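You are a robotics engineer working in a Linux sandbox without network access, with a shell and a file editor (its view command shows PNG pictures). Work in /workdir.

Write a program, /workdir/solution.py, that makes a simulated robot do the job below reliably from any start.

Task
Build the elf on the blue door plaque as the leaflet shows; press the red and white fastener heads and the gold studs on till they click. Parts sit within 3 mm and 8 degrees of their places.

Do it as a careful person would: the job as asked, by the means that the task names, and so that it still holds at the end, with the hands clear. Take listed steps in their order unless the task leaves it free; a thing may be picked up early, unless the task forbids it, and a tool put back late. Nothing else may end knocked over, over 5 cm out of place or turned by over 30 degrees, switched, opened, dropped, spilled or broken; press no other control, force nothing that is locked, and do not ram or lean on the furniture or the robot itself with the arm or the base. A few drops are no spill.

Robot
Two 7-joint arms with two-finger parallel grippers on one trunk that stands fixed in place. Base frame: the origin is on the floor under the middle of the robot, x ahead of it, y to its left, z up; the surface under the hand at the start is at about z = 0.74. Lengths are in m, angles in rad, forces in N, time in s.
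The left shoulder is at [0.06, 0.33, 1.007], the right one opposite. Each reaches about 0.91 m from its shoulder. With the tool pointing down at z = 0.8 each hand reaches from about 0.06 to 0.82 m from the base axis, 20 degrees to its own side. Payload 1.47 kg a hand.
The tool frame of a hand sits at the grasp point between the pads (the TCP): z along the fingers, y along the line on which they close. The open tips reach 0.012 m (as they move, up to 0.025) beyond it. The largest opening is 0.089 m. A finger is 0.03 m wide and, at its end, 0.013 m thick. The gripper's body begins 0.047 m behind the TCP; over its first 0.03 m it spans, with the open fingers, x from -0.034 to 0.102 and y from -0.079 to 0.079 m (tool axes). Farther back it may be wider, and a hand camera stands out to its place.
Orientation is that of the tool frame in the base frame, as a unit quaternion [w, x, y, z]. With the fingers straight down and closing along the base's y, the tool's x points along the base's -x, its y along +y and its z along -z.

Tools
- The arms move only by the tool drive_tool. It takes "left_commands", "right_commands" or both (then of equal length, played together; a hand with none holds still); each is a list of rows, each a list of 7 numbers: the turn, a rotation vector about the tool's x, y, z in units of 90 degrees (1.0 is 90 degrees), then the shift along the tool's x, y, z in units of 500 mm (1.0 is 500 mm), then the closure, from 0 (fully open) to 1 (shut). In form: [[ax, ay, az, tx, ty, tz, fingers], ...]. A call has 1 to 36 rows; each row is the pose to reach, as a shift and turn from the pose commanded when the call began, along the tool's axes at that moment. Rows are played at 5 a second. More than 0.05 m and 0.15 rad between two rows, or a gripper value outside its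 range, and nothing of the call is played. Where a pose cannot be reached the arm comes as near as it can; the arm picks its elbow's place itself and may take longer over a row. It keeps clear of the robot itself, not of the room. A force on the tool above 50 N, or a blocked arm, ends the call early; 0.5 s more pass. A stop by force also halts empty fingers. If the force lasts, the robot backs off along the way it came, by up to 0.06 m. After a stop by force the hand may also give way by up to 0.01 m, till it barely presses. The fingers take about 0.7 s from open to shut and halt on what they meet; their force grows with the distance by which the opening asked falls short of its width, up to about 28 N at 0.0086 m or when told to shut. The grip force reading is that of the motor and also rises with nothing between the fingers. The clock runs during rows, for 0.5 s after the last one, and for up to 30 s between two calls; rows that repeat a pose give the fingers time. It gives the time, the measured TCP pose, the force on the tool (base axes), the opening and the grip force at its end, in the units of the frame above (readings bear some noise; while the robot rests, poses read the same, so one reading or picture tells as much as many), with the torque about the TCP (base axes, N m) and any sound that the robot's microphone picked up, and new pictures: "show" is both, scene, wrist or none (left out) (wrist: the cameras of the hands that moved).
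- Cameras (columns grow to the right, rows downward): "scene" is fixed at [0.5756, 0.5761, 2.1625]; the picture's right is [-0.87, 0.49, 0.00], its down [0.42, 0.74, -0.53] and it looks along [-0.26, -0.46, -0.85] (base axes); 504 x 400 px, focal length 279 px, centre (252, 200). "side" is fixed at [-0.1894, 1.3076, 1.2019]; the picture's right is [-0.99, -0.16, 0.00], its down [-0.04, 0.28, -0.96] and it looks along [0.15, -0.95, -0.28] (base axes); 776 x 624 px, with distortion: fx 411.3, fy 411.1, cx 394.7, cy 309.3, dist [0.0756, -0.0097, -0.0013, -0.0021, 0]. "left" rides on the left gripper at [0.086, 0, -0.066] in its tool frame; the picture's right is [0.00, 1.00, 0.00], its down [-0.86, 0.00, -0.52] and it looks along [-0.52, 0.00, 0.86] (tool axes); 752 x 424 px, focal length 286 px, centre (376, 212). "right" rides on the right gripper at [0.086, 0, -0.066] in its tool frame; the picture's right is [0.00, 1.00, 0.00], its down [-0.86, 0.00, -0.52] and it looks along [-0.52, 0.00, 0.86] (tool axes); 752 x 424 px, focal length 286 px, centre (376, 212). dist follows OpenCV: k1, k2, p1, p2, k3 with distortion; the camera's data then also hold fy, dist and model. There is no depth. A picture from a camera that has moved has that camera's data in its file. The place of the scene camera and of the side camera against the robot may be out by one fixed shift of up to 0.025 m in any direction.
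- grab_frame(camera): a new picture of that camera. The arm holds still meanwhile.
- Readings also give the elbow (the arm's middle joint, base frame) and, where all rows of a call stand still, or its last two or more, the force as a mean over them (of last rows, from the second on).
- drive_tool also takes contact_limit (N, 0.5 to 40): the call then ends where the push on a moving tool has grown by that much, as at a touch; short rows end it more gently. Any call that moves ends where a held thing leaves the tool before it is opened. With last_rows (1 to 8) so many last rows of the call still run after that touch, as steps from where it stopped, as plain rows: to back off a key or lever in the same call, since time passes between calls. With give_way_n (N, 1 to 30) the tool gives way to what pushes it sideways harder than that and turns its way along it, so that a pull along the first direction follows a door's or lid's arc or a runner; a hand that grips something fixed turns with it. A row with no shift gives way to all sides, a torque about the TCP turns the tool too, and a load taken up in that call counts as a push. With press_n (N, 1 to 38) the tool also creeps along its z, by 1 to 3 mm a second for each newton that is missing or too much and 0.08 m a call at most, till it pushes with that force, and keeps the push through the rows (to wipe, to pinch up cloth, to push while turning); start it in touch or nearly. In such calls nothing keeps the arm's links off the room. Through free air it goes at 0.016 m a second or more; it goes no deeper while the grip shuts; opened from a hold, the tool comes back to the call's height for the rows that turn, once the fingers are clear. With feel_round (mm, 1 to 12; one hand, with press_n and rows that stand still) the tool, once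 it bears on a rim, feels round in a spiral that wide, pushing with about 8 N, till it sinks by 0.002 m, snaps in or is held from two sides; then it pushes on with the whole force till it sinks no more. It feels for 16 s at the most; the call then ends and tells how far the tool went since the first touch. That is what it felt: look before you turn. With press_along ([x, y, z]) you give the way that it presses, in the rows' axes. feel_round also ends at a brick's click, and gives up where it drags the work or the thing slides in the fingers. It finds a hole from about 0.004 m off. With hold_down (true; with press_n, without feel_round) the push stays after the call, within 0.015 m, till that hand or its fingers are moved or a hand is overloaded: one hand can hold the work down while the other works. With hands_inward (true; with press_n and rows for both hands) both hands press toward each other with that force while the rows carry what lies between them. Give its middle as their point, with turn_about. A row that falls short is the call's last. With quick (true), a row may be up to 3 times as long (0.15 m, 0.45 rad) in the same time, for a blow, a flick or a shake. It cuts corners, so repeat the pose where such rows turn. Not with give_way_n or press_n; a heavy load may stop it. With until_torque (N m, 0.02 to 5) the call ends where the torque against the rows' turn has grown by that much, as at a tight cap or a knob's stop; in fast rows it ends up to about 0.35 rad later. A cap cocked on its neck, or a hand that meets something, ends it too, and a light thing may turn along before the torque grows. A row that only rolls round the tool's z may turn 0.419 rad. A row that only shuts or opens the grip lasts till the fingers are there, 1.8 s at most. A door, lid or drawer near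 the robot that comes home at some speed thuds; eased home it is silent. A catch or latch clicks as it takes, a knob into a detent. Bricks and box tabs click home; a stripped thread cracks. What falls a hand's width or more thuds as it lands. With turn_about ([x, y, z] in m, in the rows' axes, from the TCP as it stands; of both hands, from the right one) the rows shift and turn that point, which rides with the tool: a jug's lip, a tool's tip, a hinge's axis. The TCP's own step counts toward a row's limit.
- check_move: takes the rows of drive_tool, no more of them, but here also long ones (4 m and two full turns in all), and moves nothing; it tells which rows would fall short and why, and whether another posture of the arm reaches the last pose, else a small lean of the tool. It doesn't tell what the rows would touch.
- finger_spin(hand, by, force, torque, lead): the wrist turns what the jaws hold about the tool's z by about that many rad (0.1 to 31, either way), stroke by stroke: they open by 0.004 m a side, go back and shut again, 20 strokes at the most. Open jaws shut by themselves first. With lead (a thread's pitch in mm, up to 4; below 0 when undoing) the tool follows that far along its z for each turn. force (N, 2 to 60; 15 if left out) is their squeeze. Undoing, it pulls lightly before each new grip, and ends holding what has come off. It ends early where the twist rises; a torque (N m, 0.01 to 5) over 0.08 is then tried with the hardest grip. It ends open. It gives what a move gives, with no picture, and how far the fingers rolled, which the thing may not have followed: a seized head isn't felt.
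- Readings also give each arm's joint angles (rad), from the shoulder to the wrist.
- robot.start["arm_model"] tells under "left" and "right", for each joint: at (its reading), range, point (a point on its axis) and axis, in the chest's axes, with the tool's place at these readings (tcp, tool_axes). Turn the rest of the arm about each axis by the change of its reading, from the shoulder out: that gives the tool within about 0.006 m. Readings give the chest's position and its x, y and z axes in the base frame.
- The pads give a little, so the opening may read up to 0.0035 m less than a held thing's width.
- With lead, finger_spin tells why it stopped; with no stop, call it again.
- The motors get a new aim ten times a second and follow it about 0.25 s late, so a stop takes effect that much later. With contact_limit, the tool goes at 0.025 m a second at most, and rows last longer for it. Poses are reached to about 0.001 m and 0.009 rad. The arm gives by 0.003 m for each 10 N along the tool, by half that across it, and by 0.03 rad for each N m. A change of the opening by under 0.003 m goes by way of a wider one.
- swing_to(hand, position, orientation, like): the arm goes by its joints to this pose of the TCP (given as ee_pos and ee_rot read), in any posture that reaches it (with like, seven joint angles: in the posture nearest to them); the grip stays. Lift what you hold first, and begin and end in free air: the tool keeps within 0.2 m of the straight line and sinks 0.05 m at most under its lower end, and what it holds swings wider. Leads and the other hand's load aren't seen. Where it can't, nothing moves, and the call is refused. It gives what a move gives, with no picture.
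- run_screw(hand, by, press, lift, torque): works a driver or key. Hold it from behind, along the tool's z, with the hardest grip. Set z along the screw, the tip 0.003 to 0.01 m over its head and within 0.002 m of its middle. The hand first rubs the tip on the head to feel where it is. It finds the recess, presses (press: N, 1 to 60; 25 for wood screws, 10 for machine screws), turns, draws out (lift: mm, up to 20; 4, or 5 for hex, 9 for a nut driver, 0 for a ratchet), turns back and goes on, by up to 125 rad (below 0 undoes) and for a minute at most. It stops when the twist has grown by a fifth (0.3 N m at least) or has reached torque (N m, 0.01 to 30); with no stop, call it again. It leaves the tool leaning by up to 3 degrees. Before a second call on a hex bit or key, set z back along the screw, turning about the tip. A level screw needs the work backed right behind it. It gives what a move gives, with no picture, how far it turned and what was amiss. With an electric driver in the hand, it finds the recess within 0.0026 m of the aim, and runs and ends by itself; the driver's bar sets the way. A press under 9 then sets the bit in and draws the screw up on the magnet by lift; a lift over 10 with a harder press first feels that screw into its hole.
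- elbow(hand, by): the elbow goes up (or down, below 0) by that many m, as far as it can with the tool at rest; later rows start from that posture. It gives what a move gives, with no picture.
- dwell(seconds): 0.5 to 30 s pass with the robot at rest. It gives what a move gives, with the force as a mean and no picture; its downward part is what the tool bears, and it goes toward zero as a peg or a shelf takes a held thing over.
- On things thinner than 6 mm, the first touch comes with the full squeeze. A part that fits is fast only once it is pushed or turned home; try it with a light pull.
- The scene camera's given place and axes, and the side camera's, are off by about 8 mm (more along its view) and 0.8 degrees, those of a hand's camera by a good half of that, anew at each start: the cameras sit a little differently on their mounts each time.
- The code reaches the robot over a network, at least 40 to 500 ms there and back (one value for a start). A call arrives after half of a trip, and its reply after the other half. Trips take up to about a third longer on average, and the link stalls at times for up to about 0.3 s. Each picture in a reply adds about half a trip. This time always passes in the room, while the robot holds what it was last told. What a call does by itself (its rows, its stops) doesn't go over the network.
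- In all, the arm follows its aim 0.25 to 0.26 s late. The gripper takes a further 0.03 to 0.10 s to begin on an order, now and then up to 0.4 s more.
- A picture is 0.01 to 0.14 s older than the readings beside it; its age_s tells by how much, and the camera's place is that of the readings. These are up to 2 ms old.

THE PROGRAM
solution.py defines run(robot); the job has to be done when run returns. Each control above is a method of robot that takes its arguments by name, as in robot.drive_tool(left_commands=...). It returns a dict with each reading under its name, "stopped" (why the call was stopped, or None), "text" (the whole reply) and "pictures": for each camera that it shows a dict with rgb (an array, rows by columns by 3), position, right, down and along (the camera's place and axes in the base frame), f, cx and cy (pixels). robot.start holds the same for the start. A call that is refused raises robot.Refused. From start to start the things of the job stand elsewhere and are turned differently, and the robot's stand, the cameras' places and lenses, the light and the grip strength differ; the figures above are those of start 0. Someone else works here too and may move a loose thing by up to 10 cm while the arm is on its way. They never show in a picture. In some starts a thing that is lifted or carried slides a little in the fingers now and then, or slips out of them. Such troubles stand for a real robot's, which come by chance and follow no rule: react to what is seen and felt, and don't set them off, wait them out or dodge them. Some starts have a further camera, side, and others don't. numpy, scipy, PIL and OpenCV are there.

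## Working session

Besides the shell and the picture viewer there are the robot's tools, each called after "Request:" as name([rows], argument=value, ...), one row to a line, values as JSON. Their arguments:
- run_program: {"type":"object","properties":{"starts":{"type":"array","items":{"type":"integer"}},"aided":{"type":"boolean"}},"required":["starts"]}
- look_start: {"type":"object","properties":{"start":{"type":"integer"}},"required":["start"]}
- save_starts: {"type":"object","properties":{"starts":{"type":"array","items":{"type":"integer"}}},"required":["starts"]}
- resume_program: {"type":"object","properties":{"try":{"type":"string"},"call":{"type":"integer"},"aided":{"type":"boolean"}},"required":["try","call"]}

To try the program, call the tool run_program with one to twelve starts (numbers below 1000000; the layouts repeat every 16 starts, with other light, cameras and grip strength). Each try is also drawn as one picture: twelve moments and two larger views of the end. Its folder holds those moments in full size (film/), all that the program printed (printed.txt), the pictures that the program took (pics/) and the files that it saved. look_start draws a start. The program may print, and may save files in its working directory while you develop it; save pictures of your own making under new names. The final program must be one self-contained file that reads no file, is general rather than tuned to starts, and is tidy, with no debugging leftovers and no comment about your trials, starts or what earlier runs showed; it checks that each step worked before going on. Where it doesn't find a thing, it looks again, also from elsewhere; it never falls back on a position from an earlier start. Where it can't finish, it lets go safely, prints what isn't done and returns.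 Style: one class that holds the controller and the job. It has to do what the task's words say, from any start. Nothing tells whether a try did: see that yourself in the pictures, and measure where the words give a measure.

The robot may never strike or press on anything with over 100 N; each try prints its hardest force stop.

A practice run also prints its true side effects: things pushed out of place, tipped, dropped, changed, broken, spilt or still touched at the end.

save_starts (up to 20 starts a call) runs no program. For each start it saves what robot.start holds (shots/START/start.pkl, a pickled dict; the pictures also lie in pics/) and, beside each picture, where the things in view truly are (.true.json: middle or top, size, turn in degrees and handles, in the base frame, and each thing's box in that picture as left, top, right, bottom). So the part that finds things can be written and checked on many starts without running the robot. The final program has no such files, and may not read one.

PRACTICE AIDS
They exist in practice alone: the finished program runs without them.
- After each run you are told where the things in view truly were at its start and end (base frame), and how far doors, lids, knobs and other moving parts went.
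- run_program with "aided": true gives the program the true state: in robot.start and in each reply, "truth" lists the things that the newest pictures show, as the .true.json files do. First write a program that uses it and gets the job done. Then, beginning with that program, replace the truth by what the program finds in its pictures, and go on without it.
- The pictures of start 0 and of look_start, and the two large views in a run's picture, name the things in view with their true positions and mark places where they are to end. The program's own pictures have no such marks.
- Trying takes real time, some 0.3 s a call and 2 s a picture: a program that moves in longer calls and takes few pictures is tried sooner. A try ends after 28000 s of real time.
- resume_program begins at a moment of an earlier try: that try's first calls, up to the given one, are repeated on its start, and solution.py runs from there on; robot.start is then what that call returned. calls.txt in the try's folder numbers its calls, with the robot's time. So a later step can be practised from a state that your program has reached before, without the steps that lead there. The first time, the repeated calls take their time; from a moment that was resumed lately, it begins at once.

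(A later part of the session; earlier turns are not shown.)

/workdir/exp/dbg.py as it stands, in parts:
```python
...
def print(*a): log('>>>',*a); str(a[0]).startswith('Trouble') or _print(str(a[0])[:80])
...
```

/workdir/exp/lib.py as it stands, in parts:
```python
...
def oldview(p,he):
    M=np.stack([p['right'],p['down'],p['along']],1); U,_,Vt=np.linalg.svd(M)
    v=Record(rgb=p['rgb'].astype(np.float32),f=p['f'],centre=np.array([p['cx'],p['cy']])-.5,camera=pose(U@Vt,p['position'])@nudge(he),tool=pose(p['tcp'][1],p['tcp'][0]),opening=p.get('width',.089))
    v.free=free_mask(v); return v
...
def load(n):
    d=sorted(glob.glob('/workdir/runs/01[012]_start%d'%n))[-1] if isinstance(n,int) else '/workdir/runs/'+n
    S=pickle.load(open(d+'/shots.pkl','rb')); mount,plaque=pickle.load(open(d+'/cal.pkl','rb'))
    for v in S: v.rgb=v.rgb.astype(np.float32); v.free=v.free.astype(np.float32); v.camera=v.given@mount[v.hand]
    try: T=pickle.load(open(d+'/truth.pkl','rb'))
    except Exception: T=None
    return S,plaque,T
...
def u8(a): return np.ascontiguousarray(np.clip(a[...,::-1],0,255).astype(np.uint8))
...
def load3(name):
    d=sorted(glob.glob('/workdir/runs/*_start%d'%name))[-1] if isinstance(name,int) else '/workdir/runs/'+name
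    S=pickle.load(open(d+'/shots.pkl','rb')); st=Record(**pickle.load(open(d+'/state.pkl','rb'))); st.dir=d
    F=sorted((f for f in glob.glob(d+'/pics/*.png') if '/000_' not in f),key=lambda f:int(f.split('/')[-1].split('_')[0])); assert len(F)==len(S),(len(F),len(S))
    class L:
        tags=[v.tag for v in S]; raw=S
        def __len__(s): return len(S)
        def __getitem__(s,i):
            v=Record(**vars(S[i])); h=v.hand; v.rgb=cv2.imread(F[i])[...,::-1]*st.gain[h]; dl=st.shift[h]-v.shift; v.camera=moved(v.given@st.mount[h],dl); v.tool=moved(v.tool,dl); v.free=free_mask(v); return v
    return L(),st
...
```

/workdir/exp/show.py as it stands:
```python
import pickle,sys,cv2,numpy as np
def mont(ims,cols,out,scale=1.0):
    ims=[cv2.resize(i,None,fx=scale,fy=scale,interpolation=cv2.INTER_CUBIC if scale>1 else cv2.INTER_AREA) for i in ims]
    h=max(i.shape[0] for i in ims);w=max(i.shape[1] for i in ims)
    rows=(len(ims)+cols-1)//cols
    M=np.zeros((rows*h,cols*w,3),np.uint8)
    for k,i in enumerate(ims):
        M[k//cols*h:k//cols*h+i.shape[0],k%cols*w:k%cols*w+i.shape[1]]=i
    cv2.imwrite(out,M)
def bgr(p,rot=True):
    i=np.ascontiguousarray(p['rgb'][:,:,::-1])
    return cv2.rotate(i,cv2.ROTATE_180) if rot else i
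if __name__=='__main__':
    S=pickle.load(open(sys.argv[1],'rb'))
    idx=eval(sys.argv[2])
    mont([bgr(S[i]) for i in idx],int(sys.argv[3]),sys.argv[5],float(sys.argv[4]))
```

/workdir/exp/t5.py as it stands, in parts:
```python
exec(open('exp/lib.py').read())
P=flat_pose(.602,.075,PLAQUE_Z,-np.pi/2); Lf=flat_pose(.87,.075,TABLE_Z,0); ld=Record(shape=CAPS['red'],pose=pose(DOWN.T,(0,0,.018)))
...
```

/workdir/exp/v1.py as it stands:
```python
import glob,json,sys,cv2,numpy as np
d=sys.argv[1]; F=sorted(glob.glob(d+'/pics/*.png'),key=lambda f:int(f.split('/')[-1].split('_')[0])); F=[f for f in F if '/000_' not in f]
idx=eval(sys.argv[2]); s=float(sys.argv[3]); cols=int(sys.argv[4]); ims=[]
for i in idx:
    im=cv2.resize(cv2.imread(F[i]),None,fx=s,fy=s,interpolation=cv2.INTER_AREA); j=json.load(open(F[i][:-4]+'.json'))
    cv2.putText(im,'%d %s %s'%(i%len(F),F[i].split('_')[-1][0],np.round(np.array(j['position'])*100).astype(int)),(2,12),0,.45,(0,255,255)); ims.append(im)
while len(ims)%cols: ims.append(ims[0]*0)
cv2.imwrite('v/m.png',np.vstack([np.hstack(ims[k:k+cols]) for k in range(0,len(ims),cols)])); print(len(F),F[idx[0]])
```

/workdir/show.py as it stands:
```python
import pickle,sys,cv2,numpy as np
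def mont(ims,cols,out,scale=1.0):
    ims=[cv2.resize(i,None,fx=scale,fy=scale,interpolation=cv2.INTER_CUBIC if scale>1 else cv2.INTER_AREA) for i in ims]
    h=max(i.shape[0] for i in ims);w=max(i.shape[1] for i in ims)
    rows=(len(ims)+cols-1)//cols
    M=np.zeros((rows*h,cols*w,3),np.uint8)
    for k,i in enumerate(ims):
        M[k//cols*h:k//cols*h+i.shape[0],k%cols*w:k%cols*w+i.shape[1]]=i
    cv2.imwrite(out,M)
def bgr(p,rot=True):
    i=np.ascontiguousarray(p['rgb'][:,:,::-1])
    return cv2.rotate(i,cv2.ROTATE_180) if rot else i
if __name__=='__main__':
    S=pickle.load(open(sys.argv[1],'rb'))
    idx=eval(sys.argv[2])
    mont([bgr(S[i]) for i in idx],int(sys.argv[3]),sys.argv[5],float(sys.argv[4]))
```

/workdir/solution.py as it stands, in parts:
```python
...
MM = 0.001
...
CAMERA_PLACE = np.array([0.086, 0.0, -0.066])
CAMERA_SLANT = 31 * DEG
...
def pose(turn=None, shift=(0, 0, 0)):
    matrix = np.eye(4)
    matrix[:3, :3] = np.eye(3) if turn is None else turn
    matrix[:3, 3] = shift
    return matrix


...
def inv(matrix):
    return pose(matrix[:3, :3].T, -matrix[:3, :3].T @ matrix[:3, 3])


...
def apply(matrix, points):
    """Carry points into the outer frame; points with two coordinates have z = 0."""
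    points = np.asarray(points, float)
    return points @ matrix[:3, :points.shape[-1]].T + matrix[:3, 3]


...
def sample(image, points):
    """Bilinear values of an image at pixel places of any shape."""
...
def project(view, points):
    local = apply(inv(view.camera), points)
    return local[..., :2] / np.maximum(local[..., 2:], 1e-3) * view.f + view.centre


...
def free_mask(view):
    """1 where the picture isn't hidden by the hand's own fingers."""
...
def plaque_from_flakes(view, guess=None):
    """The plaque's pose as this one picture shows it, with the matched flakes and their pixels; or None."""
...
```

```bash
cd /workdir; cat > exp/v3.py <<'E'
exec(open('exp/lib.py').read())
import json
ims=[]
for d in sorted(glob.glob('runs/03[23]_start*')):
    F=sorted(glob.glob(d+'/pics/*.png'),key=lambda f:int(f.split('/')[-1].split('_')[0]))[-2:]; row=[]
    for f in F:
        j=json.load(open(f[:-4]+'.json')); M=np.stack([j['right'],j['down'],j['along']],1); U,_,Vt=np.linalg.svd(M); C=pose(U@Vt,j['position'])
        v=Record(rgb=cv2.imread(f)[...,::-1].astype(np.float32),f=j['f'],centre=np.array([j['cx'],j['cy']])-.5,camera=C,opening=.089)
        c,s=np.cos(CAMERA_SLANT),np.sin(CAMERA_SLANT); v.tool=C@inv(pose(np.array([(0,1,0),(-c,0,-s),(-s,0,c)]).T,CAMERA_PLACE)); v.free=free_mask(v)
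        seen=plaque_from_flakes(v); row.append((v,seen and seen.pose))
    P=[p for v,p in row if p is not None]
    X,Y=np.meshgrid(np.arange(-110,110,.75),np.arange(165,-170,-.75)); pts=np.dstack([X,Y,X*0+14])*MM; out=np.zeros(X.shape+(3,)); 
    for v,p in row:
        if not P: break
        u=project(v,apply(p if p is not None else P[0],pts)); ok=sample(v.free,u)>.9; out[ok]=sample(v.rgb,u)[ok]
    im=u8(out); cv2.putText(im,d[-3:],(3,18),0,.6,(0,255,255),2); ims.append(im)
cv2.imwrite('v/m.png',np.vstack([np.hstack(ims[:5]),np.hstack(ims[5:])]))
E
./py exp/v3.py; md5sum solution.py runs/03[23]_start*/solution.py | cut -c1-8 | sort | uniq -c
```

```text
     11 da9b0d3e
```

View /workdir/v/m.png

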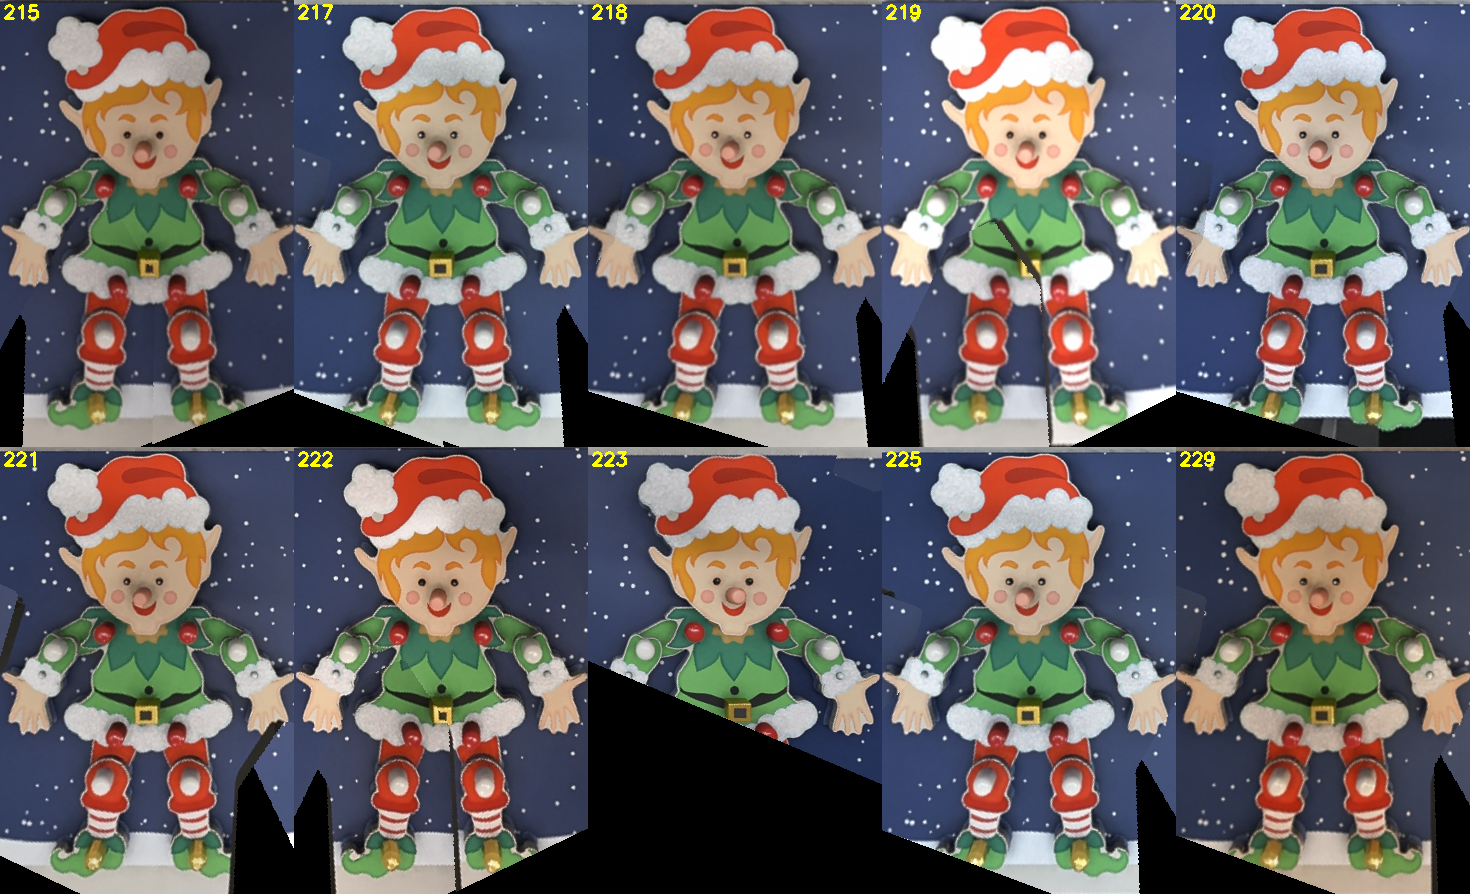

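```bash
cd /workdir; ./py exp/v1.py runs/033_start223 "[-10,-9,-8,-7,-6,-5,-4,-3,-2]" 0.62 3; cat > exp/t6.py <<'E'
import numpy as np
# plaque x y yaw | hands | boots | tunic | head (x y yaw), mm and degrees, copied from the runs' reports
D={215:"657 -70 -91 641 -153 -91 643 13 -91 539 -114 -91 540 -23 -91 646 -70 -91 749 -63 -90",
217:"562 127 -89 549 44 -89 545 210 -89 445 79 -89 443 170 -88 550 127 -89 653 138 -88",
218:"673 122 -88 661 39 -88 655 205 -88 558 73 -88 554 163 -88 662 122 -88 765 134 -87",
219:"601 -25 -90 586 -108 -90 587 58 -90 484 -70 -90 485 21 -91 590 -25 -90 694 -17 -90",
220:"659 124 -89 646 42 -89 642 207 -88 542 77 -88 540 167 -89 647 125 -89 751 135 -88",
221:"613 24 -89 599 -60 -88 597 106 -90 496 -23 -89 495 67 -89 602 23 -89 705 34 -88",
222:"558 -33 -88 546 -116 -89 541 49 -88 442 -82 -88 439 9 -88 547 -33 -88 650 -22 -88",
223:"723 114 91 736 197 92 740 32 93 840 162 91 842 72 91 734 114 91 632 103 91",
225:"602 75 -90 587 -8 -90 587 157 -90 485 29 -90 484 120 -90 590 74 -90 694 82 -90",
229:"602 75 -90 587 -8 -90 587 158 -91 484 30 -90 484 121 -90 590 75 -90 694 83 -90"}
R=[]
for s in D.values():
    a=np.array(s.split(),float).reshape(-1,3); z=((a[1:,0]-a[0,0])+1j*(a[1:,1]-a[0,1]))*np.exp(-1j*np.radians(a[0,2])); R.append(np.c_[z.real,z.imag,a[1:,2]-a[0,2]])
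R=np.array(R); M=np.median(R,0); print(M.round(1).tolist()); print('worst mm',np.linalg.norm((R-M)[...,:2],axis=2).max(0).round(1),'worst deg',abs(R[...,2]).max())
E
./py exp/t6.py; python3 exp/lint.py | head -3; grep -c "^class " solution.py; awk 'length>120' solution.py | wc -l; grep -n -E "open\(|pickle|truth|/workdir" solution.py; md5sum solution.py
```

```text
155 runs/033_start223/pics/705_right.png
[[82.9, -14.9, 0.0], [-82.9, -15.0, 0.0], [45.0, -117.7, 0.0], [-45.1, -117.9, 0.0], [-0.1, -11.0, 0.0], [-8.5, 92.1, 0.5]]
worst mm [1.2 1.1 1.2 2.1 1.5 1.5] worst deg 2.0
unused def __init__
undefined set()
unread fields {None}
1
0
da9b0d3eef19140903f043bff12927b3  solution.py
```

View /workdir/v/m.png

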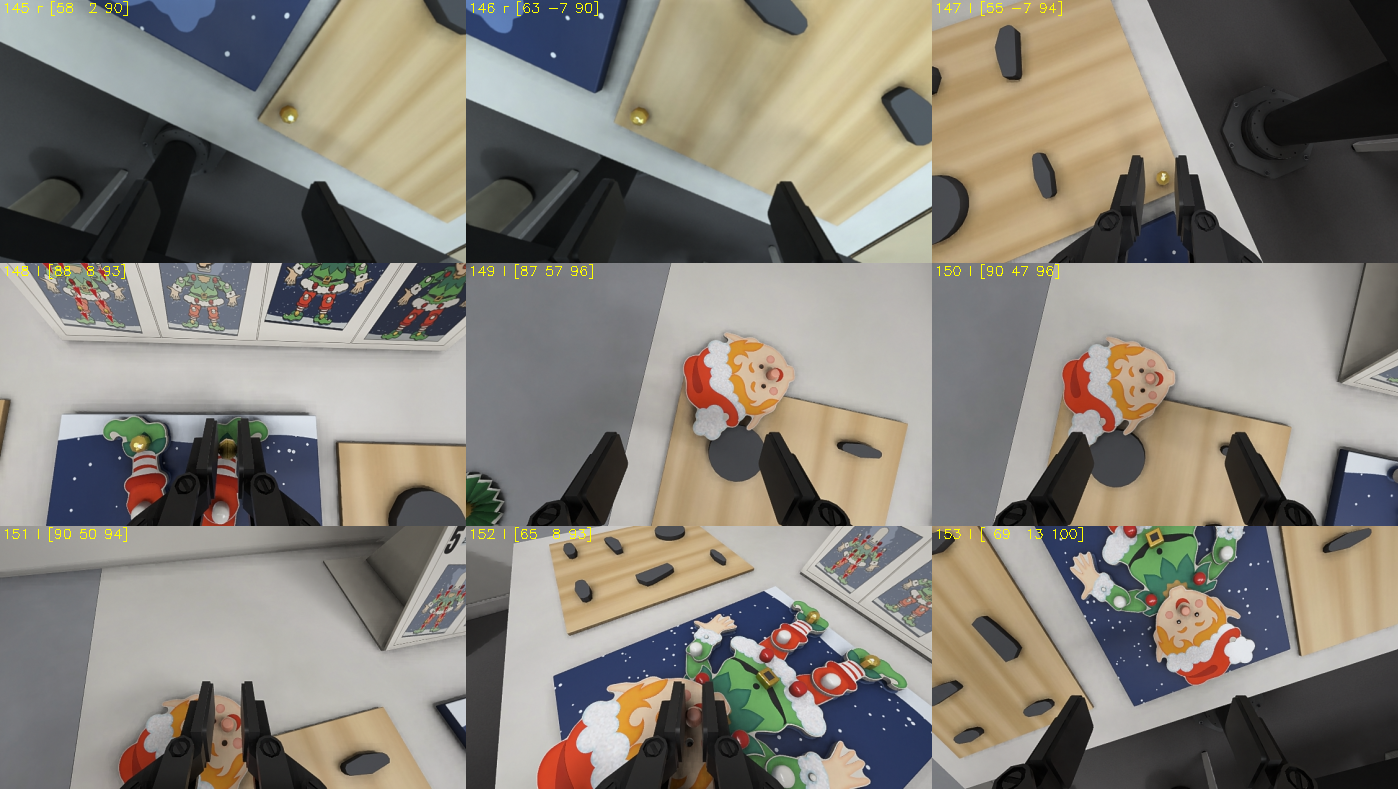

